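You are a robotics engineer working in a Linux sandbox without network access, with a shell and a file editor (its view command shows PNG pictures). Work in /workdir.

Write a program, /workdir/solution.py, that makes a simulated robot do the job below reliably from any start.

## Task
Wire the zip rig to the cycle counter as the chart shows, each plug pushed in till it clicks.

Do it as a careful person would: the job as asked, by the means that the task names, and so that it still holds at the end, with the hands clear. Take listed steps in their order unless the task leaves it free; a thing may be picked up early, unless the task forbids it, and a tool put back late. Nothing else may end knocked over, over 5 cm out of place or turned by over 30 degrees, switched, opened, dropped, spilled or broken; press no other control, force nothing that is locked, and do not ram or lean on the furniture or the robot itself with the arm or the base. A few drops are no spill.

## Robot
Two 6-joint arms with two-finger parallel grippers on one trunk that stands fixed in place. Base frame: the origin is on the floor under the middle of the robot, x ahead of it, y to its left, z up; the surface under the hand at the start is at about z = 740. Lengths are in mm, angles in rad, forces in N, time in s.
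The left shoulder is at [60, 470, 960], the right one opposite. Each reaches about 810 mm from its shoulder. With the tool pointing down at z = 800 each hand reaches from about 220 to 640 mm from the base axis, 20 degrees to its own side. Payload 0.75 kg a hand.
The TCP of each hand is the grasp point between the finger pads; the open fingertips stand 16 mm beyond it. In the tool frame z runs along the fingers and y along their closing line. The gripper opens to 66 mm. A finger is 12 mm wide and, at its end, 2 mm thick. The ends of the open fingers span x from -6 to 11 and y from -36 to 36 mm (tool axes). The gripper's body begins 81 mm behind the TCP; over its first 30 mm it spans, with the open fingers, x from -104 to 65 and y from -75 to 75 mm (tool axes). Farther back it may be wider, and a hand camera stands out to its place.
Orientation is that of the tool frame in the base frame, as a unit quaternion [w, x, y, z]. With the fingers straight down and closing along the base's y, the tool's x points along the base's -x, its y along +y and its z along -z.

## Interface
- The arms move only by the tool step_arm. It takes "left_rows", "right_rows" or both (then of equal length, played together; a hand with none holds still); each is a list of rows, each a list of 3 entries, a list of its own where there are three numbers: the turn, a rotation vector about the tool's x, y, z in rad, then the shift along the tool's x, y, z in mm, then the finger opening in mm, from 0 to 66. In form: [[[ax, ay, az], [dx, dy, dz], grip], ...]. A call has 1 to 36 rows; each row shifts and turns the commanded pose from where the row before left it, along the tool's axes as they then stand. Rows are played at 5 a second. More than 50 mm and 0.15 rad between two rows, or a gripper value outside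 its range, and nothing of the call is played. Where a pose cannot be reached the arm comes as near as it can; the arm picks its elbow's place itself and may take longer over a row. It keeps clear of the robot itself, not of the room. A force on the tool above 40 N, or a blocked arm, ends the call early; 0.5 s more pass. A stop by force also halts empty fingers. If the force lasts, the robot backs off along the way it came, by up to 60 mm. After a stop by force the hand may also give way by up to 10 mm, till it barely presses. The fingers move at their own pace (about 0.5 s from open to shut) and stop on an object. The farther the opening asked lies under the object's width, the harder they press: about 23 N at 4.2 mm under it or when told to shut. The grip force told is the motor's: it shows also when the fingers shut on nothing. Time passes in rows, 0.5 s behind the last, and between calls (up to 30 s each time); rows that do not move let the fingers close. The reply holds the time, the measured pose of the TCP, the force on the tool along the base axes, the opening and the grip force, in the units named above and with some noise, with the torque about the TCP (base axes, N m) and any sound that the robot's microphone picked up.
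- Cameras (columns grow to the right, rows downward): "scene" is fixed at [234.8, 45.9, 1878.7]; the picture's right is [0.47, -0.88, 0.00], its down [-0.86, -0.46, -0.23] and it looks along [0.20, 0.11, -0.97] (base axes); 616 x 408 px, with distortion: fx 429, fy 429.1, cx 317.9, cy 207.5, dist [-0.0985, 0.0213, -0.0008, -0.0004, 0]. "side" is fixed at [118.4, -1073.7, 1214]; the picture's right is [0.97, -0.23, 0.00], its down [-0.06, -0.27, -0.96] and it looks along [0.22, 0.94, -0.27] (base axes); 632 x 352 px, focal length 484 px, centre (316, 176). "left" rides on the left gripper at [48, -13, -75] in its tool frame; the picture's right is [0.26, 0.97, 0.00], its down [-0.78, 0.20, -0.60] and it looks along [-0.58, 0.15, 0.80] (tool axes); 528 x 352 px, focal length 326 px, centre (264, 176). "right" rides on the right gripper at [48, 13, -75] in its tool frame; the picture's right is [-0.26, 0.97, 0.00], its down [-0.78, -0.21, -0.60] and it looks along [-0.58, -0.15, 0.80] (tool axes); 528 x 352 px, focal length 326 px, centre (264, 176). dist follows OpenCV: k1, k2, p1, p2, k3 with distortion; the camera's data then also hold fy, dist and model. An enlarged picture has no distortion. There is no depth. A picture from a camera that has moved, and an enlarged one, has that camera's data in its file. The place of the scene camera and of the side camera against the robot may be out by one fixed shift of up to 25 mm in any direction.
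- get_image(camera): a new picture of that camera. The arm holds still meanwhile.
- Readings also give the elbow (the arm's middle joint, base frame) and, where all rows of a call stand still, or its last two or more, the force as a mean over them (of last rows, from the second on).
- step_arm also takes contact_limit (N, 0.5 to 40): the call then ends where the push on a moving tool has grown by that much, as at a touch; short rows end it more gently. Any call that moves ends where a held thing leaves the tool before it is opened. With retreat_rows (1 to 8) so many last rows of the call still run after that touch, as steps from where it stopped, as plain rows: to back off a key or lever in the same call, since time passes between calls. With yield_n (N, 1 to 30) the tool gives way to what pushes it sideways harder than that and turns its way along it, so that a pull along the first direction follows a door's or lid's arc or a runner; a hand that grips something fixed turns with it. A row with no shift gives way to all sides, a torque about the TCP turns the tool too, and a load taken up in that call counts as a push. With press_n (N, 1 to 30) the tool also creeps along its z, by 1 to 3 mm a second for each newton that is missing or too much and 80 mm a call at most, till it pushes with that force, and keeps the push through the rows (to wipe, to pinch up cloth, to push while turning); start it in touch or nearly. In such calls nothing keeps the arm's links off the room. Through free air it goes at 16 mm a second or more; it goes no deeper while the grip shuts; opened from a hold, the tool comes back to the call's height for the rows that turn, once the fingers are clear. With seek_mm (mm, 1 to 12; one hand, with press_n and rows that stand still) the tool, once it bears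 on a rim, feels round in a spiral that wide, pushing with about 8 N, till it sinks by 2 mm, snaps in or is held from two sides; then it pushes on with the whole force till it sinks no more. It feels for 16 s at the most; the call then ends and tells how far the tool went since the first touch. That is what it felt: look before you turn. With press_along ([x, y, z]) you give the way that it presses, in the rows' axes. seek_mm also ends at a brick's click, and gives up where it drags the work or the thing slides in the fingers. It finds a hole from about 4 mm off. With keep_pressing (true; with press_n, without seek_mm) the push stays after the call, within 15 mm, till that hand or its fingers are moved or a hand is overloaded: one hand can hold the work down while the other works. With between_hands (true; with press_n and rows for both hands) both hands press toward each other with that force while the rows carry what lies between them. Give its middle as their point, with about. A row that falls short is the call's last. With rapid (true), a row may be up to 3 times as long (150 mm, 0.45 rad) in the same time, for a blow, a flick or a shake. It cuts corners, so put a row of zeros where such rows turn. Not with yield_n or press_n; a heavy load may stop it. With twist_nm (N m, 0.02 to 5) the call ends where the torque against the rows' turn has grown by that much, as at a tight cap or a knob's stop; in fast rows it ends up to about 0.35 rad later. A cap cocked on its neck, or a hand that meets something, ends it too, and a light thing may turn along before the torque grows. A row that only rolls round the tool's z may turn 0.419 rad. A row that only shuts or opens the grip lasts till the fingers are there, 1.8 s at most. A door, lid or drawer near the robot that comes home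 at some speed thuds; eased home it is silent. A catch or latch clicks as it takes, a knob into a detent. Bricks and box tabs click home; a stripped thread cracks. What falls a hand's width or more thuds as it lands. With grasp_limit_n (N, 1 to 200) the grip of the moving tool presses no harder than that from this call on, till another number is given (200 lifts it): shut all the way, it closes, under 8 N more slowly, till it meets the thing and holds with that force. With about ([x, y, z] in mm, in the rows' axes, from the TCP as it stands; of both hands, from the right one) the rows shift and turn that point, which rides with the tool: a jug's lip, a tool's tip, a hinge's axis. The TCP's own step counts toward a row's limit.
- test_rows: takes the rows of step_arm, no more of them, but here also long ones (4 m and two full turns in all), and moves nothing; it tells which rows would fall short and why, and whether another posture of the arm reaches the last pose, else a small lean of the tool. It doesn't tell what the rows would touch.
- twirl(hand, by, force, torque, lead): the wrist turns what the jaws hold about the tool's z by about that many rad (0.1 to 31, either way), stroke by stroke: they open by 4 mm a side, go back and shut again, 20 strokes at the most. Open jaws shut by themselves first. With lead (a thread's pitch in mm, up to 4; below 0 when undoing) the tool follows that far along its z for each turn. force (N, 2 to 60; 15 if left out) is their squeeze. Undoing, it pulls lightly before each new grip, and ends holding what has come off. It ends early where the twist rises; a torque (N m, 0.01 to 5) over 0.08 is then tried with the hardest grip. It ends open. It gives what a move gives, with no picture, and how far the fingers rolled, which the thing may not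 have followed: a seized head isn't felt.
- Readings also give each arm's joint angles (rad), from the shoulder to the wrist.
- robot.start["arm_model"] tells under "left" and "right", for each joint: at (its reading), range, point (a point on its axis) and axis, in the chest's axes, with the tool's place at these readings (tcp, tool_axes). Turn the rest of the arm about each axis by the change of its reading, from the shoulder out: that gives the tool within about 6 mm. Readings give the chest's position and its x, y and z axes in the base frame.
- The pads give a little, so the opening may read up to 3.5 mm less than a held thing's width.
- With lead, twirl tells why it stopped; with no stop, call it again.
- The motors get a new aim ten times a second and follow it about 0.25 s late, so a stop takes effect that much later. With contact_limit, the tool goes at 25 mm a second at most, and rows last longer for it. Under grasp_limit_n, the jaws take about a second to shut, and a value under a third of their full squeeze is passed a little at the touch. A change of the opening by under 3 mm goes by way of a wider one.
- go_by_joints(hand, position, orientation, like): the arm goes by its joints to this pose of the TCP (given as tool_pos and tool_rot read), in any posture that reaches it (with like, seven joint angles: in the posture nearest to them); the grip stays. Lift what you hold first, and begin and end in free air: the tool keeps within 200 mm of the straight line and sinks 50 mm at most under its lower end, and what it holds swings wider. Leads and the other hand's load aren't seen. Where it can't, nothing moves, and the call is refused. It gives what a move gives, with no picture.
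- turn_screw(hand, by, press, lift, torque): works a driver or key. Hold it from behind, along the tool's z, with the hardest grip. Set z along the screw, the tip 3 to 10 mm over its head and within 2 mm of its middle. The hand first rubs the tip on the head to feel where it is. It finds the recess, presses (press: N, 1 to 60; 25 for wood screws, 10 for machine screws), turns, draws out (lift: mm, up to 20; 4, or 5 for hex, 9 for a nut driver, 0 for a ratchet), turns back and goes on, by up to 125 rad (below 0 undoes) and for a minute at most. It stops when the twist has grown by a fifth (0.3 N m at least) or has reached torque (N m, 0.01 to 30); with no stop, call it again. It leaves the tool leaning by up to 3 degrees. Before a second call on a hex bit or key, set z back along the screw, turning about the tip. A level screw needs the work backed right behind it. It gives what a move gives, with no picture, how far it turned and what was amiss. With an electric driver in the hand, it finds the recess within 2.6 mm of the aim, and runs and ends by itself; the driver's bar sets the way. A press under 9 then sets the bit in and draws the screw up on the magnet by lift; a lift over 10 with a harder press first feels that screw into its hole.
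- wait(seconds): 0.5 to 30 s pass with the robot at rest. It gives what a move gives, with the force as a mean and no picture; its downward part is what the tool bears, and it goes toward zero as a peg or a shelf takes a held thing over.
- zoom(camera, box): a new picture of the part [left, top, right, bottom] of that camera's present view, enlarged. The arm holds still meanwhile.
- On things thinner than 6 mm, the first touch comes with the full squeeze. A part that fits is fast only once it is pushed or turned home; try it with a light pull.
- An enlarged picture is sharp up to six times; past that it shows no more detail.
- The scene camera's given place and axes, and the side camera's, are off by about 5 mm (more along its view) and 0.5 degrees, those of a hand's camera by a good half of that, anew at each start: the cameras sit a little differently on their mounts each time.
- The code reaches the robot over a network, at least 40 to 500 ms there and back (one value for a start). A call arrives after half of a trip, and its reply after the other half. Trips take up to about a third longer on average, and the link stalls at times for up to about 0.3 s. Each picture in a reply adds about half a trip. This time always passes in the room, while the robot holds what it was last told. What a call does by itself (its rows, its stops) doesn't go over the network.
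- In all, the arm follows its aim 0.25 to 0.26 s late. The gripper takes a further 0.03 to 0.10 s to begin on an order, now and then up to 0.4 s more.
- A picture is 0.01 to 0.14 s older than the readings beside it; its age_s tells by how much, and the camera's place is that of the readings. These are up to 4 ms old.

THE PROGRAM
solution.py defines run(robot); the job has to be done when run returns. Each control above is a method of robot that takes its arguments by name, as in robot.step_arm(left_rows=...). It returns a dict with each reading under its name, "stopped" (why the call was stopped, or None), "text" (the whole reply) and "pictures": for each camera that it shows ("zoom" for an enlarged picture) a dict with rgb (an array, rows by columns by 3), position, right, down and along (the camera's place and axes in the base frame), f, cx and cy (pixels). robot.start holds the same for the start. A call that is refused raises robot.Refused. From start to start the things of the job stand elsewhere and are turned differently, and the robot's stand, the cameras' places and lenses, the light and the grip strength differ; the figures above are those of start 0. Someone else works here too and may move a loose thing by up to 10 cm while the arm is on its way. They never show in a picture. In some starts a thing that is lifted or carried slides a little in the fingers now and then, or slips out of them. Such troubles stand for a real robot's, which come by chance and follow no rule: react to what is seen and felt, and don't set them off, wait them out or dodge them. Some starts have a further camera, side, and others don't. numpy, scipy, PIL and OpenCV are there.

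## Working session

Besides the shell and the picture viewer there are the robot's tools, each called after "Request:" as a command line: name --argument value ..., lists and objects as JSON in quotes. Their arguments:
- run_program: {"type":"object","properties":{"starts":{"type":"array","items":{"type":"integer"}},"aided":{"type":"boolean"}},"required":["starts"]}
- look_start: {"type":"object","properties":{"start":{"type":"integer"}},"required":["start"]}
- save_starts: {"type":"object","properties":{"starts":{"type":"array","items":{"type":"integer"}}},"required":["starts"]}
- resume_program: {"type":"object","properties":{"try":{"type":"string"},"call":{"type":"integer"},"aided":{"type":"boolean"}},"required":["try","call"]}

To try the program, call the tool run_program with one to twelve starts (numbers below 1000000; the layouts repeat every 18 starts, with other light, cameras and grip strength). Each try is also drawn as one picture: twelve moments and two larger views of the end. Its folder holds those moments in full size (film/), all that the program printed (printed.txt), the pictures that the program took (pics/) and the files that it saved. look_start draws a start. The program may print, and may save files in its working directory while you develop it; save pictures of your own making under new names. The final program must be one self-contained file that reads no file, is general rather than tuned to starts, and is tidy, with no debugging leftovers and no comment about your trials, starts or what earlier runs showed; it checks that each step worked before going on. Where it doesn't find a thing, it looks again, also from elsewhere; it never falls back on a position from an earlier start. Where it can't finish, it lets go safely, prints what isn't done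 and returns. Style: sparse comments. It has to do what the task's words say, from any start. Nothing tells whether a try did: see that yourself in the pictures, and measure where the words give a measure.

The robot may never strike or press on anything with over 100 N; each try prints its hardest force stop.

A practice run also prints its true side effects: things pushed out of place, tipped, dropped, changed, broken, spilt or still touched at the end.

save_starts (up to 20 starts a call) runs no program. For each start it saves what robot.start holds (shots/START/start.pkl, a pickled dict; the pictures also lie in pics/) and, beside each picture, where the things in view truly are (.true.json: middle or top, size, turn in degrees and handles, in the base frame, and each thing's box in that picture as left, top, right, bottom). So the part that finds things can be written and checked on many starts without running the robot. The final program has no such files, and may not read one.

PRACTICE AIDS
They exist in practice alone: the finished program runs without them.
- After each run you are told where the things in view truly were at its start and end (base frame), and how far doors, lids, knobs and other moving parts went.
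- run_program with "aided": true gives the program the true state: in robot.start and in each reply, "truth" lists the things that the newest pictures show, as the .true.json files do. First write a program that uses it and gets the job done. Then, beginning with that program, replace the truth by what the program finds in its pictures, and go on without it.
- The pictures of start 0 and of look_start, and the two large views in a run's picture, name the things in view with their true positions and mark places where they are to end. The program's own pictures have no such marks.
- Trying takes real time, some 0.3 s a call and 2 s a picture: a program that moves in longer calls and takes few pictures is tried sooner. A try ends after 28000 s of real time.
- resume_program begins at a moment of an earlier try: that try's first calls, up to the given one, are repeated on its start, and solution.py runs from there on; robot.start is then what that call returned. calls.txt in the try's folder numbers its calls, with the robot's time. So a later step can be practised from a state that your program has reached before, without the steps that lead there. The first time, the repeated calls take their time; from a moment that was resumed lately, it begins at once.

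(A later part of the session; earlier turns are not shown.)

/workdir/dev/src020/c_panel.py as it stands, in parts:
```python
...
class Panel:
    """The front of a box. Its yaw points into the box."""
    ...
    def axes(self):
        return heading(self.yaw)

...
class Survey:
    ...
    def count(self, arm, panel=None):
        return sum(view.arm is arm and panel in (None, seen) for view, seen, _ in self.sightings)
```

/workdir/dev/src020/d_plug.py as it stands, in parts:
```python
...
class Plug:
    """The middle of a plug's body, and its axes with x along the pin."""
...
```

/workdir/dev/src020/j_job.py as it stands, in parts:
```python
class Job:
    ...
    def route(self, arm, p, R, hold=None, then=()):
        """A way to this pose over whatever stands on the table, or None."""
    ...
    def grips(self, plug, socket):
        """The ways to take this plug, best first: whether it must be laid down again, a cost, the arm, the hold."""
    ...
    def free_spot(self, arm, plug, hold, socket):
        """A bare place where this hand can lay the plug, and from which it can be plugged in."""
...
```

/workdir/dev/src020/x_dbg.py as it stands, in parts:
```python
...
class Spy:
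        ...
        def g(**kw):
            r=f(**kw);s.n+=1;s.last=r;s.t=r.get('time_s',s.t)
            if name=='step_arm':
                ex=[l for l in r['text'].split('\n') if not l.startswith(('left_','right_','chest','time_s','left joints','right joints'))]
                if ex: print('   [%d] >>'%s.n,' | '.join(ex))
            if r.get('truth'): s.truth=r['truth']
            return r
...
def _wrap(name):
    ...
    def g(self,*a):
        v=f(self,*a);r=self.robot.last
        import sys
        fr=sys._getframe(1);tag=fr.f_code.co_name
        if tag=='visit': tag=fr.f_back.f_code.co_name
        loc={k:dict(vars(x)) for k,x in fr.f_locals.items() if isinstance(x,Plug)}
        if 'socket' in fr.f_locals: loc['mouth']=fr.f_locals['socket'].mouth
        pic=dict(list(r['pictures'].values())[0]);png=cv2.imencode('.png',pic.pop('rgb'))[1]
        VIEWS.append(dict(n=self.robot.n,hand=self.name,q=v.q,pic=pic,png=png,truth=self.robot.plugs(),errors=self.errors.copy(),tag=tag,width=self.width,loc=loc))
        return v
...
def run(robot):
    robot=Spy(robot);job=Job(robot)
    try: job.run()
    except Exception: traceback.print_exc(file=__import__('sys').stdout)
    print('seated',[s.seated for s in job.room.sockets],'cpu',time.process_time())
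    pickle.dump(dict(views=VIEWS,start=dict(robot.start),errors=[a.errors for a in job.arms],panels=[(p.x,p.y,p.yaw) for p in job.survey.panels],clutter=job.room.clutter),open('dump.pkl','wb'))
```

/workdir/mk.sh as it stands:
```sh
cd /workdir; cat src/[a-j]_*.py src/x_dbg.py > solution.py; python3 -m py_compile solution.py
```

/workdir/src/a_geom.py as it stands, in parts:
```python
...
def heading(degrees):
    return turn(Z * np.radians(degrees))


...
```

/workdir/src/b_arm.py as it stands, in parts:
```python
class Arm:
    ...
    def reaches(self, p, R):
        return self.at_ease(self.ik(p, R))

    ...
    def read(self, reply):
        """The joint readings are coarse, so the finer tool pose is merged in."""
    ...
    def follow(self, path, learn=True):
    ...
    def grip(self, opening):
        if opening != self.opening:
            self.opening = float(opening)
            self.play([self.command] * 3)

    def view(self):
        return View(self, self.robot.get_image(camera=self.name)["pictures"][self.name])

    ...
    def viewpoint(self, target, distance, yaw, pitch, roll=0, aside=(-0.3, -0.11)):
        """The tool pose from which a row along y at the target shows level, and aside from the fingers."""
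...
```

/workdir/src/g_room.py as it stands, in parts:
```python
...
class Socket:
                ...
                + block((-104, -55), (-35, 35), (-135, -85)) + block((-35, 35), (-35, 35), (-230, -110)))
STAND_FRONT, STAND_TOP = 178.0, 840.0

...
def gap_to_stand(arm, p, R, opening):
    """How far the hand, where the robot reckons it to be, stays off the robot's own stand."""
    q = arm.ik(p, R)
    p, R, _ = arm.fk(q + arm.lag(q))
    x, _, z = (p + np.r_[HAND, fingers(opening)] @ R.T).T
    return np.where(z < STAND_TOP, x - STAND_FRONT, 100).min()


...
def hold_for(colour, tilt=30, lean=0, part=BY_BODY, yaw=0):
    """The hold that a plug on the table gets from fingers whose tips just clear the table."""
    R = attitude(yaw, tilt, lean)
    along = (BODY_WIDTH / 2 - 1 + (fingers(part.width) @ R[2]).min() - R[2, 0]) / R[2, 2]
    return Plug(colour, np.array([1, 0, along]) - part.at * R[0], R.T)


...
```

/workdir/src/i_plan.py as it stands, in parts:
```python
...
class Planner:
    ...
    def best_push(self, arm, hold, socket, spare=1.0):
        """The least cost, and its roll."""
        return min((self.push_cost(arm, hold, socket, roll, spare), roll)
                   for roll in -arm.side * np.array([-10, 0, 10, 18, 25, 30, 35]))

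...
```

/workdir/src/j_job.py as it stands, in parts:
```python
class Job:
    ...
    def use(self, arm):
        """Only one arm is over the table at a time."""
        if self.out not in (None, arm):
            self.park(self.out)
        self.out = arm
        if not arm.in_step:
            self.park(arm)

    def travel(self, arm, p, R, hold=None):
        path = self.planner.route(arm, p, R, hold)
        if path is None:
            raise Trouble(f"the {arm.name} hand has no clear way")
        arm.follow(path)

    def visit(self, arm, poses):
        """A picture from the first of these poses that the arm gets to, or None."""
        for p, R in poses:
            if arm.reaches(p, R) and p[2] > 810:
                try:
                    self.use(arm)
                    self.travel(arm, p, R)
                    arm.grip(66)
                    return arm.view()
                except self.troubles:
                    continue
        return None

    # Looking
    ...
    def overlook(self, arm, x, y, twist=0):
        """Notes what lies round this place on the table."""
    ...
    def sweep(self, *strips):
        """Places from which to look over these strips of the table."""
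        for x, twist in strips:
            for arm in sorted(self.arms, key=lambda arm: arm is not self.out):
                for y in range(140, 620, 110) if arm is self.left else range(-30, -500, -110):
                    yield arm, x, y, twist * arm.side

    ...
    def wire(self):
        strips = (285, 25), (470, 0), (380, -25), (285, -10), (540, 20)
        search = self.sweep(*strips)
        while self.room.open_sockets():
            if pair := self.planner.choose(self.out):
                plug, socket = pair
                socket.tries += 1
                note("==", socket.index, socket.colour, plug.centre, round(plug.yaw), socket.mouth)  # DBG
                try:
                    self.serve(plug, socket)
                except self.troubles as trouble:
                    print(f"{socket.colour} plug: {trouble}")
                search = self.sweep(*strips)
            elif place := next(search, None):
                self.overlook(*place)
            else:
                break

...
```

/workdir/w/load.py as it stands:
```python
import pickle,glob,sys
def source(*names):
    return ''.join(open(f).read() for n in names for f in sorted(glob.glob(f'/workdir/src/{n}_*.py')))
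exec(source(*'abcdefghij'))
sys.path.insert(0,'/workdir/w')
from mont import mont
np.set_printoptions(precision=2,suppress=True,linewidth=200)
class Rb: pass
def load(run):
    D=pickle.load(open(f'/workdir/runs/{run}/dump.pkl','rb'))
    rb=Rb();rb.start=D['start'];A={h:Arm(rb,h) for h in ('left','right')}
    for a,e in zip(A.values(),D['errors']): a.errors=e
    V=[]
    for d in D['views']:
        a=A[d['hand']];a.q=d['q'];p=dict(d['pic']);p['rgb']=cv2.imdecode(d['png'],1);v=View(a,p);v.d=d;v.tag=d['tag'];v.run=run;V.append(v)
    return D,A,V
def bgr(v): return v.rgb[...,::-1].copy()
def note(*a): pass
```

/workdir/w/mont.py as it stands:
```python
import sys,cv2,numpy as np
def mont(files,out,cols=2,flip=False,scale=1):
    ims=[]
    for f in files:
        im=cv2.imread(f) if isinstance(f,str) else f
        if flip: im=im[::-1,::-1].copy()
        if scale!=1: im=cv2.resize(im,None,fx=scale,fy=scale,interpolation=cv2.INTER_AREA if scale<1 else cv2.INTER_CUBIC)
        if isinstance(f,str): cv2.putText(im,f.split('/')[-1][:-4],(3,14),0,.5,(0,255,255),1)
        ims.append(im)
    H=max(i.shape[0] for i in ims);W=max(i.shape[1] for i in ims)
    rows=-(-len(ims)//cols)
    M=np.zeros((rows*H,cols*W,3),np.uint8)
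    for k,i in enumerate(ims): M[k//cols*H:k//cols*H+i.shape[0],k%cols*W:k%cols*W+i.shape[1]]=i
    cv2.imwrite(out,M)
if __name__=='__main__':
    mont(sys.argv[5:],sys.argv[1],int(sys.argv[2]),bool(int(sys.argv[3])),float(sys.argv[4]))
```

```bash
cd /workdir && python3 - <<'E'
def sub(f,a,b):
    s=open(f).read();assert s.count(a)==1,(f,a);open(f,'w').write(s.replace(a,b))
f='src/j_job.py'
sub(f,'''                    self.use(arm)
                    self.travel(arm, p, R)
                    arm.grip(66)
                    return arm.view()
                except self.troubles:
                    continue
''','''                    self.use(arm)
                    if path := self.planner.route(arm, p, R):
                        arm.follow(path)
                        arm.grip(66)
                        return arm.view()
                except self.troubles as trouble:
                    print("On the way to a look:", trouble)
''')
sub(f,'''                search = self.sweep(*strips)
            elif''','''                if socket.tries in (4, 7) and not socket.seated:
                    for place in self.sweep((350, 15)):
                        self.overlook(*place)
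                search = self.sweep(*strips)
            elif''')
E
cat > w/t4.py <<'E'
exec(open('/workdir/w/load.py').read())
import time
def show(g): return (g.arm.name[0],g.part.at,np.degrees([np.arctan2(g.hold.axes[2,0],-g.hold.axes[0,0]),np.arcsin(g.hold.axes[1,2])]).round().astype(int).tolist(),'D' if g.direct else 'i',round(float(g.cost),1))
for run in ('020_start1','020_start6'):
    D,A,V=load(run)
    rb=Rb();rb.start=D['start'];rb.Refused=ValueError;J=Job(rb)
    for a,e in zip(J.arms,D['errors']): a.errors=e
    J.survey.panels+=[Panel(*p) for p in D['panels']]
    J.room.clutter[:]=0
    C,G=J.survey.panels
    S=[Socket(C,i,'red') for i in range(5)]+[Socket(G,i,'red') for i in range(5)]
    for s in S: print(s.mouth,[np.round(J.planner.best_push(a,hold_for('red'),s),1).tolist() for a in J.arms])
    for c,y,s in (((520,459),90,S[0]),((528,-330),-90,S[5]),((191,295),93,S[1]),((200,409),94,S[1]),((206,224),92,S[1]),((212,319),100,S[3]),((202,-201),-102,S[5]),((213,-422),-90,S[5]),((226,-352),-87,S[5]),((240,-300),-90,S[8]),((400,100),170,S[4]),((400,-100),-170,S[8]),((350,200),0,S[3])):
        t=time.time();p=Plug('red',np.r_[c,747.],heading(y));W=J.planner.grips(p,s)
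        print(c,y,round(time.time()-t,2),[show(w) for w in W[:4]],end=' ')
        if W and not W[0].direct: sp=J.planner.free_spot(W[0].arm,p,W[0].hold,s);print('spot',sp.centre[:2],round(sp.yaw),end='')
        print()
    mid=(C.middle+G.middle)/2+[150,0,170]
    for arm in J.arms: print([[int(arm.reaches(*arm.viewpoint(mid,d,-inw*arm.side,pt,aside=(0.24,0.085)))) for d in (500,470,440) for pt in (5,15)] for inw in (20,0)],arm.viewpoint(mid,500,-20*arm.side,5,aside=(0.24,0.085))[0])
    for arm,panel in zip(J.arms,(C,G)): print([int(arm.reaches(*arm.viewpoint(panel.middle - 20 * X, distance, -inward * arm.side, 50))) for inward in (0, 20, 35) for distance in (260, 300)])
E
python3 w/t4.py
```

```text
[515.94 278.61 780.  ] [[0.8, 0.0], [inf, -10.0]]
[516.3  233.61 780.  ] [[0.9, 0.0], [inf, -10.0]]
[516.66 188.62 780.  ] [[1.1, 0.0], [inf, -10.0]]
[517.02 143.62 780.  ] [[1.2, 0.0], [inf, -10.0]]
[517.38  98.62 780.  ] [[1.4, 0.0], [3.0, 35.0]]
[518.73 -31.52 780.  ] [[2.3, -18.0], [1.6, 0.0]]
[519.08 -76.52 780.  ] [[2.8, -30.0], [1.4, 0.0]]
[ 519.43 -121.52  780.  ] [[inf, -35.0], [1.3, 0.0]]
[ 519.78 -166.52  780.  ] [[inf, -35.0], [1.1, 0.0]]
[ 520.13 -211.52  780.  ] [[inf, -35.0], [1.0, 0.0]]
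(520, 459) 90 0.23 [('l', 0, [30, 0], 'D', 0.8), ('l', 0, [22, 0], 'D', 1.1), ('l', 0, [30, 8], 'D', 2.4), ('l', 0, [30, -8], 'D', 2.4)] 
(528, -330) -90 0.23 [('r', 0, [0, 0], 'i', 8.0), ('r', 0, [-10, 0], 'i', 8.7), ('r', 0, [0, 8], 'i', 9.6), ('r', 32, [0, 0], 'i', 10.0)] spot [ 405. -330.] -75
(191, 295) 93 0.17 [('l', -29, [0, 24], 'i', 14.8), ('l', 32, [0, 24], 'i', 14.8), ('l', -29, [15, 24], 'i', 15.8), ('l', 32, [15, 24], 'i', 15.8)] spot [285. 295.] 75
(200, 409) 94 0.17 [('l', -29, [15, 18], 'i', 14.6), ('l', -29, [0, 24], 'i', 14.8), ('l', -29, [15, 24], 'i', 15.8), ('l', 32, [15, 24], 'i', 15.8)] spot [285. 409.] 75
(206, 224) 92 0.18 [('l', 0, [22, 15], 'D', 4.7), ('l', 0, [0, 15], 'i', 11.0), ('l', 0, [0, 18], 'i', 11.6), ('l', 0, [10, 15], 'i', 11.7)] 
(212, 319) 100 0.17 [('l', 0, [0, 15], 'i', 11.0), ('l', 0, [0, 18], 'i', 11.6), ('l', 0, [10, 15], 'i', 11.7), ('l', 0, [10, 8], 'i', 12.1)] spot [285. 319.] 75
(202, -201) -102 0.17 [('r', 0, [22, -15], 'D', 5.1), ('r', 0, [10, -18], 'i', 12.3), ('r', -29, [0, -12], 'i', 12.4), ('r', -29, [15, -12], 'i', 13.4)] 
(213, -422) -90 0.17 [('r', 0, [10, -18], 'i', 12.3), ('r', -29, [15, -12], 'i', 13.4), ('r', -29, [0, -18], 'i', 13.6), ('r', 0, [170, 18], 'i', 14.3)] spot [ 285. -422.] -75
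(226, -352) -87 0.19 [('r', 0, [22, -15], 'D', 5.1), ('r', 0, [10, -8], 'i', 10.3), ('r', 0, [0, -15], 'i', 11.0), ('r', 0, [0, -18], 'i', 11.6)] 
(240, -300) -90 0.19 [('r', 0, [30, -15], 'D', 4.1), ('r', 0, [38, -15], 'D', 4.3), ('r', 0, [22, -15], 'D', 4.5), ('r', 0, [22, -8], 'D', 9.1)] 
(400, 100) 170 0.24 [('l', 0, [22, 0], 'D', 1.7), ('l', 0, [22, 8], 'D', 3.3), ('l', 0, [22, 15], 'D', 4.7), ('l', 0, [0, 0], 'i', 8.0)] 
(400, -100) -170 0.23 [('r', 0, [22, 0], 'D', 1.5), ('r', 0, [22, -8], 'D', 3.1), ('r', 0, [22, -15], 'D', 4.5), ('r', 0, [0, 0], 'i', 8.0)] 
(350, 200) 0 0.23 [('l', 0, [30, 0], 'D', 1.2), ('l', 0, [38, 0], 'D', 1.4), ('l', 0, [22, 0], 'D', 1.6), ('l', 0, [30, 8], 'D', 2.8)] 
[[1, 1, 1, 1, 1, 1], [1, 1, 1, 1, 1, 1]] [280.59 182.19 960.17]
[[1, 1, 1, 1, 1, 1], [1, 1, 1, 1, 1, 1]] [ 279.42 -115.08  959.93]
[1, 1, 1, 1, 1, 1]
[1, 1, 1, 1, 1, 1]
[581.6  415.87 780.  ] [[1.0, 10.0], [inf, -10.0]]
[580.98 370.87 780.  ] [[1.1, 10.0], [inf, -10.0]]
[580.37 325.87 780.  ] [[0.6, 0.0], [inf, -10.0]]
[579.75 280.88 780.  ] [[0.8, 0.0], [inf, -10.0]]
[579.13 235.88 780.  ] [[0.9, 0.0], [inf, -10.0]]
[576.07 105.66 780.  ] [[1.3, 0.0], [inf, -10.0]]
[575.36  60.66 780.  ] [[1.6, 0.0], [3.1, 35.0]]
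[574.64  15.67 780.  ] [[2.1, -18.0], [2.5, 25.0]]
[573.93 -29.33 780.  ] [[2.6, -25.0], [2.0, 10.0]]
[573.22 -74.32 780.  ] [[inf, -35.0], [1.5, 0.0]]
(520, 459) 90 0.23 [('l', 0, [22, -8], 'D', 2.4), ('l', 0, [22, -15], 'D', 3.8), ('l', 0, [30, -15], 'D', 4.0), ('l', 0, [0, 0], 'i', 8.0)] 
(528, -330) -90 0.24 [('r', 0, [0, 0], 'i', 8.0), ('r', 0, [10, 0], 'i', 8.7), ('r', 0, [-10, 0], 'i', 8.7), ('r', 0, [22, 0], 'i', 9.5)] spot [393. -90.] -75
(191, 295) 93 0.15 [('l', -29, [15, 24], 'i', 16.7), ('l', -29, [0, 30], 'i', 17.3), ('l', -29, [15, 30], 'i', 17.4), ('l', -29, [0, 24], 'i', 18.2)] spot [285. 295.] 75
(200, 409) 94 0.15 [('l', 0, [22, 15], 'D', 13.9), ('l', -29, [15, 18], 'i', 14.8), ('l', -29, [0, 24], 'i', 14.8), ('l', -29, [15, 24], 'i', 15.8)] 
(206, 224) 92 0.17 [('l', 0, [22, 15], 'D', 4.9), ('l', 0, [0, 18], 'i', 11.6), ('l', 0, [10, 18], 'i', 12.3), ('l', -29, [0, 12], 'i', 12.7)] 
(212, 319) 100 0.17 [('l', 0, [22, 15], 'D', 4.1), ('l', 0, [0, 18], 'i', 11.6), ('l', 0, [10, 15], 'i', 11.7), ('l', 0, [10, 18], 'i', 12.3)] 
(202, -201) -102 0.17 [('r', -29, [0, -18], 'i', 13.6), ('r', -29, [15, -18], 'i', 14.6), ('r', -29, [0, -24], 'i', 14.8), ('r', -29, [15, -12], 'i', 15.0)] spot [ 285. -141.] -75
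(213, -422) -90 0.16 [('r', 0, [10, -18], 'i', 12.3), ('r', -29, [0, -18], 'i', 13.6), ('r', 0, [170, 18], 'i', 14.3), ('r', -29, [15, -18], 'i', 14.6)] spot [ 285. -122.] -75
(226, -352) -87 0.17 [('r', 0, [0, -15], 'i', 11.0), ('r', 0, [0, -18], 'i', 11.6), ('r', 0, [10, -15], 'i', 11.7), ('r', 0, [-10, -15], 'i', 11.7)] spot [ 285. -142.] -75
(240, -300) -90 0.18 [('r', 0, [30, -15], 'D', 5.0), ('r', 0, [22, -15], 'D', 5.5), ('r', 0, [38, -15], 'D', 8.1), ('r', 0, [0, -8], 'i', 9.6)] 
(400, 100) 170 0.22 [('l', 0, [22, 0], 'D', 1.2), ('l', 0, [30, 8], 'D', 2.5), ('l', 0, [22, 8], 'D', 2.8), ('l', 0, [30, 15], 'D', 3.9)] 
(400, -100) -170 0.22 [('r', 0, [22, 0], 'D', 2.5), ('r', 0, [30, -8], 'D', 3.6), ('r', 0, [22, -8], 'D', 4.1), ('r', 0, [30, -15], 'D', 5.0)] 
(350, 200) 0 0.21 [('l', 0, [30, 0], 'D', 0.8), ('l', 0, [22, 0], 'D', 1.1), ('l', 0, [30, 8], 'D', 2.4), ('l', 0, [30, -8], 'D', 2.4)] 
[[1, 1, 1, 1, 1, 1], [1, 1, 1, 1, 1, 1]] [339.74 318.45 959.94]
[[1, 1, 1, 1, 1, 0], [0, 0, 0, 0, 0, 0]] [340.9   21.87 960.8 ]
[1, 1, 1, 1, 1, 1]
[0, 0, 1, 1, 1, 1]
```

```bash
cd /workdir && python3 - <<'E'
def sub(f,a,b):
    s=open(f).read();assert s.count(a)==1,(f,a);open(f,'w').write(s.replace(a,b))
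sub('src/g_room.py',"    return np.where(z < STAND_TOP, x - STAND_FRONT, 100).min()","    return np.maximum(x - STAND_FRONT, 2 * (z - STAND_TOP)).min()")
sub('src/g_room.py',"178.0, 840.0","178.0, 839.0")
sub('src/x_dbg.py',"if 'socket' in fr.f_locals: loc['mouth']=fr.f_locals['socket'].mouth","if 'socket' in fr.f_locals: loc['mouth']=fr.f_locals['socket'].mouth;loc['roll']=fr.f_locals['socket'].roll")
sub('src/x_dbg.py',"clutter=job.room.clutter)","clutter=job.room.clutter,sockets=[(s.colour,s.roll,s.seated) for s in job.room.sockets])")
E
sh mk.sh
```

```text
(no output)
```

Request:
run_program --starts '[1,16,10,13]' --aided true

```text
start 1: the program ran to its end; ended at 660 s after 523 calls; force stops 0; side effects: none; picture: runs/024_start1/film.png
truly, at the start (base frame, mm): red lead middle [341.0, 56.0, 743.0]; red plug middle [354.0, 389.0, 747.0], turned -8.0 degrees; red plug middle [325.0, -276.0, 747.0], turned 177.0 degrees; yellow lead middle [212.0, -29.0, 743.0]; yellow plug middle [198.0, 303.0, 747.0], turned 3.0 degrees; yellow plug middle [227.0, -362.0, 747.0], turned -177.0 degrees; green lead middle [446.0, 42.0, 743.0]; green plug middle [492.0, 372.0, 747.0], turned -8.0 degrees; green plug middle [400.0, -288.0, 747.0], turned 172.0 degrees; white lead middle [318.0, 119.0, 744.0]; white plug middle [393.0, 438.0, 747.0], turned -6.0 degrees; white plug middle [268.0, -207.0, 747.0], turned 169.0 degrees; orange lead middle [379.0, -49.0, 743.0]; orange plug middle [409.0, 283.0, 747.0], turned -5.0 degrees; orange plug middle [350.0, -380.0, 747.0], turned 175.0 degrees
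truly, at the end (base frame, mm): red lead middle [371.0, 67.0, 755.0]; red plug middle [517.0, 275.0, 780.0], turned -90.0 degrees; red plug middle [517.0, -125.0, 780.0], turned -91.0 degrees; yellow lead middle [350.0, 88.0, 758.0]; yellow plug middle [517.0, 230.0, 780.0], turned -89.0 degrees; yellow plug middle [517.0, -35.0, 780.0], turned -90.0 degrees; green lead middle [372.0, -10.0, 754.0]; green plug middle [517.0, 185.0, 780.0], turned -90.0 degrees; green plug middle [517.0, -215.0, 780.0], turned -91.0 degrees; white lead middle [348.0, 41.0, 755.0]; white plug middle [517.0, 140.0, 780.0], turned -90.0 degrees; white plug middle [517.0, -80.0, 780.0], turned -90.0 degrees; orange lead middle [361.0, 5.0, 755.0]; orange plug middle [517.0, 95.0, 780.0], turned -90.0 degrees; orange plug middle [517.0, -170.0, 780.0], turned -90.0 degrees
 21.0 f 4 -> 19.5 off [ 0.   0.6 -0.4] [0.1 0.2 0.2] F [-18.8   7.2   4.7] w 12.8
[500]   aim 22.5 f 6 -> 20.4 off [-0.   1.3 -0.5] [ 0.5  0.  -0.4] F [-20.4   7.5   8. ] w 12.8
[501]   aim 23.4 f 8 -> 20.8 off [-0.   1.3 -0.5] [ 0.6  0.  -0.3] F [-24.1   8.8   7.9] w 12.8
[502]   aim 23.8 f 10 -> 22.1 off [-0.   1.3 -0.3] [ 0.6 -0.2 -0.5] F [-23.7   6.7   8.2] w 12.8
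[503]   aim 25.1 f 12 -> 24.9 off [-0.1  1.4 -0.9] [ 0.3 -0.4 -0.4] F [-24.2   6.3   8.2] w 12.8
[504]   aim 27.9 f 12 -> 27.7 off [-0.1  1.2 -0.9] [ 0.1 -0.5 -0.1] F [-27.    8.9   5.9] w 12.8
   [505] >> heard: snap
[505]   aim 30.7 f 12 -> 31.2 off [-0.   1.2 -0.6] [-0.1 -0.2 -0.2] F [-28.5   7.9   4.3] w 12.8
[506]   aim 31.2 f 12 -> 31.3 off [-0.   1.1 -0.5] [-0.1 -0.1 -0.2] F [-28.7   8.3   4.8] w 12.8
[507]   aim 31.3 f 0 -> 30.7 off [0.1 0.1 0.3] [-1.1  0.6  1.2] F [-4.1  2.7 -0.6] w 12.8
[510]    in socket yellow [(np.float64(0.91), np.float64(30.0)), (np.float64(1.0), np.float64(30.0)), (np.float64(1.0), np.float64(29.7))]
[515]    in socket red [(np.float64(1.0), np.float64(30.5)), (np.float64(1.0), np.float64(30.2)), (np.float64(1.0), np.float64(29.6))]
[515]    in socket yellow [(np.float64(0.98), np.float64(29.7)), (np.float64(0.98), np.float64(29.4)), (np.float64(0.9), np.float64(28.9))]
[515]    in socket green [(np.float64(1.0), np.float64(30.0)), (np.float64(0.99), np.float64(29.7)), (np.float64(0.99), np.float64(29.2))]
[515]    in socket white [(np.float64(0.98), np.float64(29.3)), (np.float64(0.99), np.float64(29.0)), (np.float64(1.0), np.float64(28.5))]
[515]    in socket orange [(np.float64(1.0), np.float64(30.0)), (np.float64(1.0), np.float64(29.3)), (np.float64(1.0), np.float64(28.8))]
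[521]    in socket yellow [(np.float64(1.0), np.float64(29.4)), (np.float64(1.0), np.float64(29.1)), (np.float64(1.0), np.float64(28.5))]
[521]    in socket white [(np.float64(0.9), np.float64(29.2)), (np.float64(0.91), np.float64(28.7)), (np.float64(0.91), np.float64(28.2))]
[521]    in socket red [(np.float64(1.0), np.float64(30.0)), (np.float64(1.0), np.float64(29.3)), (np.float64(1.0), np.float64(28.5))]
[521]    in socket orange [(np.float64(1.0), np.float64(29.3)), (np.float64(1.0), np.float64(28.8)), (np.float64(1.0), np.float64(28.0))]
[521]    in socket green [(np.float64(0.99), np.float64(30.1)), (np.float64(1.0), np.float64(29.8)), (np.float64(1.0), np.float64(29.0))]
All ten plugs are home.
seated [True, True, True, True, True, True, True, True, True, True] cpu 26.824593839

start 16: the program ran to its end; ended at 831 s after 594 calls; force stops 0; side effects: none; picture: runs/024_start16/film.png
truly, at the start (base frame, mm): red lead middle [263.0, -21.0, 743.0]; red plug middle [310.0, 309.0, 747.0], turned -8.0 degrees; yellow lead middle [239.0, 119.0, 743.0]; yellow plug middle [258.0, 451.0, 747.0], turned -2.0 degrees; yellow plug middle [200.0, -211.0, 747.0], turned 168.0 degrees; green lead middle [485.0, 47.0, 743.0]; green plug middle [474.0, 379.0, 747.0], turned 2.0 degrees; green plug middle [495.0, -286.0, 747.0], turned -178.0 degrees; white lead middle [322.0, 129.0, 743.0]; white plug middle [368.0, 459.0, 747.0], turned -8.0 degrees; white plug middle [276.0, -201.0, 747.0], turned 172.0 degrees; orange lead middle [425.0, 6.0, 743.0]; orange plug middle [432.0, 339.0, 747.0], turned -1.0 degrees; orange plug middle [418.0, -327.0, 747.0], turned 179.0 degrees
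truly, at the end (base frame, mm): red lead middle [369.0, 122.0, 757.0]; red plug middle [517.0, 325.0, 780.0], turned -89.0 degrees; red plug middle [517.0, -75.0, 780.0], turned -90.0 degrees; yellow lead middle [349.0, 149.0, 758.0]; yellow plug middle [517.0, 280.0, 780.0], turned -90.0 degrees; yellow plug middle [517.0, 15.0, 780.0], turned -91.0 degrees; green lead middle [370.0, 37.0, 754.0]; green plug middle [517.0, 235.0, 780.0], turned -90.0 degrees; green plug middle [517.0, -165.0, 780.0], turned -91.0 degrees; white lead middle [348.0, 94.0, 756.0]; white plug middle [517.0, 190.0, 780.0], turned -90.0 degrees; white plug middle [517.0, -30.0, 780.0], turned -90.0 degrees; orange lead middle [351.0, 10.0, 755.0]; orange plug middle [517.0, 145.0, 780.0], turned -90.0 degrees; orange plug middle [517.0, -120.0, 780.0], turned -90.0 degrees
2 -> 10.5 off [-0.1 -0.5 -0.8] [-0.1 -0.4  0.4] F [-12.6 -12.9   3. ] w 12.9
[568]   aim 13.5 f 4 -> 13.1 off [-0.  -0.8 -0.6] [-0.6 -0.2  0.4] F [-10.8  -7.4   0.8] w 12.9
[569]   aim 16.1 f 4 -> 15.7 off [-0.  -0.8 -0.6] [-0.2 -0.1  0.1] F [-14.5 -11.5   0.9] w 12.9
[570]   aim 18.7 f 4 -> 17.5 off [ 0.  -0.6 -0.4] [-0.2  0.   0.1] F [-16.  -12.9   3. ] w 12.9
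[571]   aim 20.5 f 6 -> 19.1 off [-0.  -0.9 -0.6] [-0.4 -0.2  0.1] F [-20.3 -15.6   3.8] w 12.9
[572]   aim 22.1 f 8 -> 23.6 off [-0.1 -1.4 -0.5] [-0.4 -0.5  0.2] F [-18.3  -8.9   2.7] w 12.9
   [573] >> heard: snap
[573]   aim 26.6 f 8 -> 28.5 off [-0.1 -1.4 -0.9] [-0.2 -0.5  0.2] F [-22.1 -14.3   2.2] w 12.9
[574]   aim 30.0 f 8 -> 30.0 off [-0.1 -1.  -0.5] [-0.4 -0.3 -0. ] F [-24.9 -18.    5.1] w 12.9
[575]   aim 30.0 f 0 -> 30.2 off [ 0.1 -0.2 -0.2] [ 0.4  0.5 -0.6] F [ 7.7 10.2 -1.1] w 12.9
[578]    in socket yellow [(np.float64(0.91), np.float64(29.4)), (np.float64(1.0), np.float64(29.2)), (np.float64(0.85), np.float64(29.4))]
[586]    in socket red [(np.float64(1.0), np.float64(30.6)), (np.float64(1.0), np.float64(30.2)), (np.float64(1.0), np.float64(29.7))]
[586]    in socket yellow [(np.float64(0.99), np.float64(29.5)), (np.float64(0.99), np.float64(29.3)), (np.float64(1.0), np.float64(28.9))]
[586]    in socket green [(np.float64(0.97), np.float64(29.5)), (np.float64(0.97), np.float64(29.8)), (np.float64(0.99), np.float64(29.1))]
[586]    in socket white [(np.float64(0.84), np.float64(29.6)), (np.float64(0.83), np.float64(29.3)), (np.float64(0.84), np.float64(28.7))]
[586]    in socket orange [(np.float64(1.0), np.float64(30.1)), (np.float64(0.99), np.float64(29.3)), (np.float64(1.0), np.float64(29.0))]
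[592]    in socket yellow [(np.float64(1.0), np.float64(29.9)), (np.float64(1.0), np.float64(29.3)), (np.float64(1.0), np.float64(28.8))]
[592]    in socket white [(np.float64(0.85), np.float64(29.1)), (np.float64(0.86), np.float64(28.6)), (np.float64(0.86), np.float64(28.4))]
[592]    in socket red [(np.float64(1.0), np.float64(28.8)), (np.float64(0.99), np.float64(28.6)), (np.float64(1.0), np.float64(28.3))]
[592]    in socket orange [(np.float64(0.99), np.float64(28.8)), (np.float64(1.0), np.float64(28.4)), (np.float64(0.96), np.float64(27.5))]
[592]    in socket green [(np.float64(1.0), np.float64(29.3)), (np.float64(1.0), np.float64(29.0)), (np.float64(1.0), np.float64(28.6))]
All ten plugs are home.
seated [True, True, True, True, True, True, True, True, True, True] cpu 30.741264924

start 10: the program ran to its end; ended at 815 s after 631 calls; force stops 1, the hardest at 40 N; side effects: none; picture: runs/024_start10/film.png
truly, at the start (base frame, mm): red lead middle [347.0, 175.0, 743.0]; red plug middle [351.0, 508.0, 747.0], turned -1.0 degrees; red plug middle [341.0, -158.0, 747.0], turned 179.0 degrees; yellow lead middle [237.0, 220.0, 743.0]; yellow plug middle [255.0, 552.0, 747.0], turned -3.0 degrees; yellow plug middle [220.0, -113.0, 747.0], turned 177.0 degrees; green lead middle [332.0, 20.0, 749.0]; green plug middle [288.0, 332.0, 749.0], turned 32.0 degrees; green plug middle [276.0, -295.0, 747.0], turned 152.0 degrees; white lead middle [310.0, 166.0, 744.0]; white plug middle [312.0, 497.0, 747.0], turned 0.0 degrees; white plug middle [281.0, -161.0, 747.0], turned 161.0 degrees; orange lead middle [432.0, 132.0, 743.0]; orange plug middle [428.0, 465.0, 747.0], turned 1.0 degrees; orange plug middle [436.0, -201.0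, 747.0], turned -179.0 degrees
truly, at the end (base frame, mm): red lead middle [372.0, 190.0, 755.0]; red plug middle [517.0, 375.0, 780.0], turned -90.0 degrees; red plug middle [517.0, -25.0, 780.0], turned -90.0 degrees; yellow lead middle [349.0, 199.0, 758.0]; yellow plug middle [517.0, 330.0, 780.0], turned -89.0 degrees; yellow plug middle [517.0, 65.0, 780.0], turned -90.0 degrees; green lead middle [406.0, 97.0, 761.0]; green plug middle [517.0, 285.0, 780.0], turned -90.0 degrees; green plug middle [517.0, -115.0, 780.0], turned -90.0 degrees; white lead middle [361.0, 176.0, 757.0]; white plug middle [517.0, 240.0, 780.0], turned -90.0 degrees; white plug middle [517.0, 20.0, 780.0], turned -90.0 degrees; orange lead middle [367.0, 74.0, 753.0]; orange plug middle [517.0, 195.0, 780.0], turned -90.0 degrees; orange plug middle [517.0, -70.0, 780.0], turned -90.0 degrees
: snap | stops so far: 2, the hardest at 40 N
[613]   aim 30.3 f 12 -> 29.7 off [ 0.   1.5 -0.2] [ 0.2  0.1 -0. ] F [-23.5   6.4   3.8] w 12.7
   [614] >> stops so far: 2, the hardest at 40 N
[614]   aim 30.0 f 12 -> 29.8 off [ 0.   1.4 -0.2] [ 0.2  0.1 -0.1] F [-22.6   5.7   5.5] w 12.7
   [615] >> stops so far: 2, the hardest at 40 N
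[615]   aim 29.8 f 0 -> 29.8 off [ 0.   0.1 -0.1] [0.1 0.2 1. ] F [0.9 3.  0.8] w 12.7
   [616] >> stops so far: 2, the hardest at 40 N
   [617] >> stops so far: 2, the hardest at 40 N
[618]    in socket yellow [(np.float64(0.99), np.float64(29.6)), (np.float64(0.9), np.float64(29.0)), (np.float64(0.97), np.float64(28.1))]
   [619] >> stops so far: 2, the hardest at 40 N
   [621] >> stops so far: 2, the hardest at 40 N
   [622] >> stops so far: 2, the hardest at 40 N
[623]    in socket red [(np.float64(1.0), np.float64(29.9)), (np.float64(1.0), np.float64(29.6)), (np.float64(0.98), np.float64(28.7))]
[623]    in socket yellow [(np.float64(0.98), np.float64(29.3)), (np.float64(0.99), np.float64(29.1)), (np.float64(0.99), np.float64(28.7))]
[623]    in socket green [(np.float64(0.99), np.float64(30.0)), (np.float64(0.99), np.float64(29.7)), (np.float64(0.99), np.float64(28.9))]
[623]    in socket white [(np.float64(0.95), np.float64(29.7)), (np.float64(0.96), np.float64(29.3)), (np.float64(0.88), np.float64(28.3))]
[623]    in socket orange [(np.float64(1.0), np.float64(30.4)), (np.float64(1.0), np.float64(29.9)), (np.float64(1.0), np.float64(29.4))]
   [624] >> stops so far: 2, the hardest at 40 N
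   [627] >> stops so far: 2, the hardest at 40 N
   [628] >> stops so far: 2, the hardest at 40 N
[629]    in socket yellow [(np.float64(1.0), np.float64(30.7)), (np.float64(1.0), np.float64(29.8)), (np.float64(1.0), np.float64(28.9))]
[629]    in socket white [(np.float64(0.89), np.float64(29.3)), (np.float64(0.9), np.float64(29.0)), (np.float64(0.9), np.float64(28.6))]
[629]    in socket red [(np.float64(1.0), np.float64(29.1)), (np.float64(1.0), np.float64(29.2)), (np.float64(1.0), np.float64(28.8))]
[629]    in socket orange [(np.float64(0.98), np.float64(28.9)), (np.float64(0.98), np.float64(28.5)), (np.float64(0.99), np.float64(28.1))]
[629]    in socket green [(np.float64(1.0), np.float64(30.0)), (np.float64(0.99), np.float64(29.7)), (np.float64(1.0), np.float64(29.3))]
   [630] >> stops so far: 2, the hardest at 40 N
All ten plugs are home.
seated [True, True, True, True, True, True, True, True, True, True] cpu 31.942281378

start 13: the program ran to its end; ended at 733 s after 552 calls; force stops 0; side effects: none; picture: runs/024_start13/film.png
truly, at the start (base frame, mm): red lead middle [314.0, -93.0, 743.0]; red plug middle [331.0, 239.0, 747.0], turned -3.0 degrees; red plug middle [297.0, -426.0, 747.0], turned 177.0 degrees; yellow lead middle [210.0, -99.0, 743.0]; yellow plug middle [206.0, 234.0, 747.0], turned 2.0 degrees; yellow plug middle [213.0, -432.0, 747.0], turned -180.0 degrees; green lead middle [361.0, 44.0, 743.0]; green plug middle [362.0, 377.0, 747.0], turned 0.0 degrees; green plug middle [359.0, -289.0, 747.0], turned 180.0 degrees; white lead middle [226.0, -3.0, 743.0]; white plug middle [210.0, 329.0, 747.0], turned 10.0 degrees; orange lead middle [457.0, 87.0, 743.0]; orange plug middle [469.0, 420.0, 747.0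], turned -2.0 degrees; orange plug middle [446.0, -246.0, 747.0], turned 178.0 degrees
truly, at the end (base frame, mm): red lead middle [369.0, 74.0, 756.0]; red plug middle [516.0, 275.0, 780.0], turned -90.0 degrees; red plug middle [516.0, -125.0, 780.0], turned -90.0 degrees; yellow lead middle [349.0, 91.0, 758.0]; yellow plug middle [517.0, 230.0, 780.0], turned -89.0 degrees; yellow plug middle [517.0, -35.0, 780.0], turned -90.0 degrees; green lead middle [371.0, -9.0, 756.0]; green plug middle [517.0, 185.0, 780.0], turned -90.0 degrees; green plug middle [517.0, -215.0, 780.0], turned -91.0 degrees; white lead middle [348.0, 45.0, 756.0]; white plug middle [517.0, 140.0, 780.0], turned -90.0 degrees; white plug middle [517.0, -80.0, 780.0], turned -90.0 degrees; orange lead middle [415.0, 8.0, 755.0]; orange plug middle [517.0, 95.0, 780.0], turned -90.0 degrees; orange plug middle [517.0, -170.0, 780.0], turned -90.0 degrees
-> 19.3 off [ 0.   0.4 -0.6] [-0.1  0.2  0.1] F [-17.6   6.2   4.3] w 13.1
[529]   aim 22.3 f 6 -> 20.2 off [ 0.   0.7 -0.6] [ 0.1  0.1 -0.3] F [-20.4   7.7   4.6] w 13.1
[530]   aim 23.2 f 8 -> 20.9 off [-0.   0.9 -0.9] [ 0.5 -0.1 -0.5] F [-20.8   5.9   5.4] w 13.1
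[531]   aim 23.9 f 10 -> 22.1 off [-0.   0.9 -1. ] [ 0.4 -0.2 -0.6] F [-21.7   5.    4. ] w 13.1
[532]   aim 25.1 f 12 -> 24.9 off [-0.1  0.9 -0.9] [ 0.4 -0.4 -0.6] F [-23.    6.2   0.6] w 13.1
[533]   aim 27.9 f 12 -> 27.8 off [-0.1  0.8 -1. ] [ 0.2 -0.3 -0.5] F [-24.4   5.8   0.8] w 13.1
   [534] >> heard: snap
[534]   aim 30.8 f 12 -> 30.9 off [-0.1  0.5 -0.9] [ 0.1 -0.3  0. ] F [-24.2   5.9   1.4] w 13.1
[535]   aim 30.9 f 12 -> 31.0 off [-0.1  0.5 -0.9] [ 0.  -0.3  0.1] F [-24.4   5.9   1.9] w 13.1
[536]   aim 31.0 f 0 -> 30.6 off [ 0.1  0.1 -0.1] [-0.9  0.5  1.2] F [-2.   3.2 -2.6] w 13.1
[539]    in socket yellow [(np.float64(1.0), np.float64(29.9)), (np.float64(1.0), np.float64(29.7)), (np.float64(0.82), np.float64(29.4))]
[544]    in socket red [(np.float64(1.0), np.float64(30.3)), (np.float64(1.0), np.float64(30.0)), (np.float64(1.0), np.float64(29.6))]
[544]    in socket yellow [(np.float64(1.0), np.float64(29.9)), (np.float64(0.99), np.float64(29.6)), (np.float64(0.96), np.float64(28.9))]
[544]    in socket green [(np.float64(0.97), np.float64(30.2)), (np.float64(0.96), np.float64(29.8)), (np.float64(0.99), np.float64(29.1))]
[544]    in socket white [(np.float64(1.0), np.float64(29.3)), (np.float64(1.0), np.float64(29.0)), (np.float64(1.0), np.float64(28.7))]
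[544]    in socket orange [(np.float64(0.99), np.float64(29.4)), (np.float64(1.0), np.float64(29.2)), (np.float64(1.0), np.float64(28.7))]
[550]    in socket yellow [(np.float64(1.0), np.float64(29.9)), (np.float64(1.0), np.float64(29.3)), (np.float64(1.0), np.float64(28.8))]
[550]    in socket white [(np.float64(0.9), np.float64(29.5)), (np.float64(0.9), np.float64(29.1)), (np.float64(0.91), np.float64(28.8))]
[550]    in socket red [(np.float64(0.99), np.float64(29.6)), (np.float64(1.0), np.float64(28.8)), (np.float64(0.99), np.float64(28.3))]
[550]    in socket orange [(np.float64(1.0), np.float64(29.7)), (np.float64(1.0), np.float64(29.0)), (np.float64(0.98), np.float64(28.3))]
[550]    in socket green [(np.float64(0.99), np.float64(30.4)), (np.float64(0.99), np.float64(30.2)), (np.float64(0.96), np.float64(29.0))]
All ten plugs are home.
seated [True, True, True, True, True, True, True, True, True, True] cpu 26.466862576
```

```bash
cd /workdir && cat > w/brief.sh <<'E'
grep -v "  aim\|ready\|in socket\|>> heard: snap\( | stops.*\)\?$\|>> stops so far" "$1/printed.txt" | sed 's/np.float64//g' | cut -c1-${2:-170}
E
for s in 10; do echo "#### $s"; sh w/brief.sh runs/024_start$s; done
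```

```text
#### 10
[44] sightings left 3 9
[68] sightings right 0 7
[71] chart right 0 20 True None
[71] chart right 0 0 False None
[74] chart right 70 20 True None
[74] chart right 70 0 False None
[77] chart right -70 20 True None
[80] chart right -70 0 True None
[85] chart left 0 20 True None
[88] chart left 0 0 True ['red', 'yellow', 'green', 'white', 'orange', 'yellow', 'white', 'red', 'orange', 'green']
[120] [('green', array([284.4, 321.1, 747. ]), 123, (0.94)), ('white', array([300.3, 485.7, 746.8]), 90, (0.94)), ('orange', array([416.6, 455. , 746.6]), 92, (1.0)), ('r
[120] == 3 orange [ 434.6 -190.7  746.7] -90 [520.6 -70.1 780. ]
[126] grip right 0 [30.  0.] True 1.47 clutter 0.0
[127] pre 0.94 [ 434.  -191.6  746.6] [-0.8 -0.6 -0.1] -0.6
[130] gap 182.78
[131] down [-0.1 -0.4 -0.8] [1.7 2.1 3.1]
[132] width 12.6
[133] roll 0 1.47
[136] hold 0.98 [-1.  -0.5  0.6] [ 0.1 -0.1 -1.3] ring [-0.   0.2  0.1]
[160] == 2 red [ 340.6 -147.7  746.7] -89 [520.1 -25.1 780. ]
[167] grip right 0 [30.  0.] True 1.65 clutter 0.0
[168] pre 0.84 [ 339.5 -149.9  745.9] [-1.  -2.2 -0.8] -1.58
[170] gap 93.24
[171] down [-0.3  0.2 -1.1] [0.6 2.  2.9]
[172] width 12.9
[173] roll 0 1.65
[176] hold 0.64 [ 28.   -2.6 -18.5] [ -3.8 -14.4   0.6] ring [ 0.   0.1 -0.4]
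red plug: stopped in row 2 (right hand): the arm was blocked; the commanded pose is now the measured one
red plug: it isn't home
[208] == 2 red [476.8 -48.3 746.7] -18 [520.1 -25.1 780. ]
[214] grip right 0 [30.  0.] True 9.04 clutter 0.32
[215] pre 0.97 [476.1 -48.6 747.3] [-0.3 -0.2  0.5] -0.71
[218] gap 172.82
[219] down [ 1.1  2.5 -3.2] [-8.9 -8.5  4.9]
[220] width 13.1
[221] roll 0 1.65
red plug: stopped in row 4 (right hand): the force on the tool passed its limit at 40 N (the readings are from after the stop); the commanded pose is now the measured one
[226] laid [ 5.8  5.1 13.1] 12.8 [-0.5 -1.5  6.5]
[235] == 1 white [ 282.8 -151.8  746.8] -108 [519.6  19.9 780. ]
[243] grip left 0 [30.  0.] True 1.77 clutter 0.0
[244] pre 0.78 [ 282.5 -157.4  747.6] [-1.9 -4.4  0.9] -0.5
[245] gap 24.23
[246] down [-0.7  3.  -1.5] [-7.3 18.4  3.2]
[247] width 12.6
[248] roll 0 1.77
[251] hold 0.97 [-1.7  0.  -2.1] [0.3 0.1 0.3] ring [-0.   0.6 -0.7]
[273] == 4 orange [416.6 455.  746.6] 92 [515.4 195.9 780. ]
[280] grip left 0 [30.  0.] True 1.04 clutter 0.02
[281] pre 1.0 [418.  459.6 746.2] [-0.2  2.  -0.6] 0.81
[283] gap 183.14
[284] down [ 0.5 -0.5 -0.4] [ 1.2 -1.8  4.4]
[285] width 12.8
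[286] roll 0 1.04
[289] hold 0.96 [-0.3 -0.3 -0.7] [-0.4 -3.   0.7] ring [ 0.  -0.6 -0.4]
[312] == 0 red [342.  510.3 746.6] 89 [514.  375.9 780. ]
[319] grip left 0 [22.  0.] True 1.46 clutter 0.0
[320] pre 1.0 [341.8 513.5 745.2] [ 0.2  2.8 -1.5] 0.63
[321] gap 95.57
[322] down [-0.1  0.9 -0.9] [ 0.2 -1.2  4.5]
[323] width 13.2
[324] roll 10 1.19
[327] hold 0.91 [-0.2 -0.2 -1.8] [-0.8 -0.5  1.5] ring [-0.   0.6 -1.1]
[349] == 3 white [302.3 498.6 746.8] 87 [515.  240.9 780. ]
[356] grip left 0 [30.  0.] True 0.88 clutter 0.0
[357] pre 1.0 [302.1 489.1 745.9] [ 0.3  1.3 -0.8] 0.82
[359] gap 43.04
[360] down [ 1.2 -1.5 -0.9] [-1.4 -2.2  4.7]
[361] width 13.0
[362] roll 0 0.88
[365] hold 0.91 [ 0.3 -0.6 -0.4] [-0.3 -0.7  0.3] ring [ 0.  -0.6 -0.4]
[386] == 2 green [284.4 321.1 747. ] 123 [514.7 285.9 780. ]
[393] grip left 0 [22.  8.] True 3.71 clutter 0.0
[394] pre 0.94 [243.3 330.6 744.8] [-0.3  1.6 -2.2] -0.03
[395] gap 4.54
[396] down [-0.3  1.2  0.3] [ 0.5 -3.   3.1]
[397] width 12.9
[398] roll 0 0.84
[401] hold 0.95 [-1.3  0.1 -1.4] [-0.1  1.2  0.2] ring [ 0.   0.5 -0.9]
[423] == 4 green [ 541.2 -192.2  746.7] -71 [ 521.2 -115.1  780. ]
[432] grip right 0 [-10.   8.] False 10.27 clutter 0.06
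[433] pre 1.0 [ 528.  -196.6  750.4] [-2.1 -0.9  3.2] 3.32
[436] gap 270.52
[437] down [ 0.3  1.6 -2.4] [-6.6 -3.8  3.9]
[438] width 12.9
[439] spot [ 405.  -195.7  747. ] -67.95
[442] laid [0.8 1.1 6.4] 12.9 [-1.  -0.6 10.6]
[444] == 4 green [ 405.  -195.7  747. ] -68 [ 521.2 -115.1  780. ]
[451] grip right 0 [30.  0.] True 1.3 clutter 0.0
[452] pre 0.91 [ 413.3 -209.6  747.8] [-2.9 -1.7  0.9] 3.23
[453] gap 174.39
[454] down [ 0.4 -0.8 -1. ] [1.4 1.  2.1]
[455] width 12.8
[456] roll 0 1.3
[459] hold 0.86 [-2.9 -0.8  1.2] [ 0.5  8.2 -0.3] ring [ 0.  -0.1 -0.5]
[482] == 2 red [422.8 -96.6 746.6] -58 [520.1 -25.1 780. ]
[489] grip right 0 [30.  0.] True 9.65 clutter 0.0
[490] pre 0.86 [421.5 -96.  748. ] [-1.1  0.7  1.4] -0.45
[491] gap 140.62
[492] down [ 1.1  0.1 -0.9] [2.  2.4 3.1]
[493] width 13.0
[494] roll 0 1.65
[497] hold 0.82 [ 1.6 -0.6  0.1] [-0.7  0.5 -1.2] ring [-0.   0.2 -0. ]
[521] == 0 yellow [ 218.7 -104.   746.8] -93 [519.1  64.9 780. ]
[528] grip right 0 [22. -8.] True 4.68 clutter 0.0
[529] pre 0.99 [ 218.6 -104.2  747.1] [-0.1  0.   0.3] -0.35
[530] gap -9.32
[531] down [-0.7  0.1 -1.8] [2.7 5.7 4.2]
[532] width 13.0
[533] roll 30 2.81
[536] hold 0.92 [-1.3 -0.4 -1.1] [ 0.2  1.3 -0.6] ring [ 0.  -0.1 -0.1]
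[560] == 1 yellow [243.5 537.7 746.7] 87 [514.4 330.9 780. ]
[570] grip left 0 [-10.   8.] False 10.27 clutter 0.0
[571] pre 1.0 [242.6 549.5 744.8] [-0.4  1.6 -1.7] -0.39
[572] gap 8.33
[573] down [ 0.6  0.4 -0. ] [0.8 1.6 3.7]
[574] width 12.9
[575] spot [309.  517.9 747. ] 75.0
[578] laid [-2.4 -0.9  1.1] 12.7 [-3.5 -0.3  6.1]
[580] == 1 yellow [309.  517.9 747. ] 75 [514.4 330.9 780. ]
[587] grip left 0 [22.  8.] True 2.58 clutter 0.0
[588] pre 1.0 [307.1 517.6 746.1] [ 0.3  1.2 -0.5] 0.56
[589] gap 57.79
[590] down [ 0.8  2.7 -0.3] [-5.2 -2.2  9.5]
[591] width 12.8
[592] roll 0 0.72
[595] hold 0.92 [ 0.9 -0.1 -0.6] [-0.4  0.5  0.2] ring [-0.   0.6 -0.8]
All ten plugs are home.
seated [True, True, True, True, True, True, True, True, True, True] cpu 31.942281378
```

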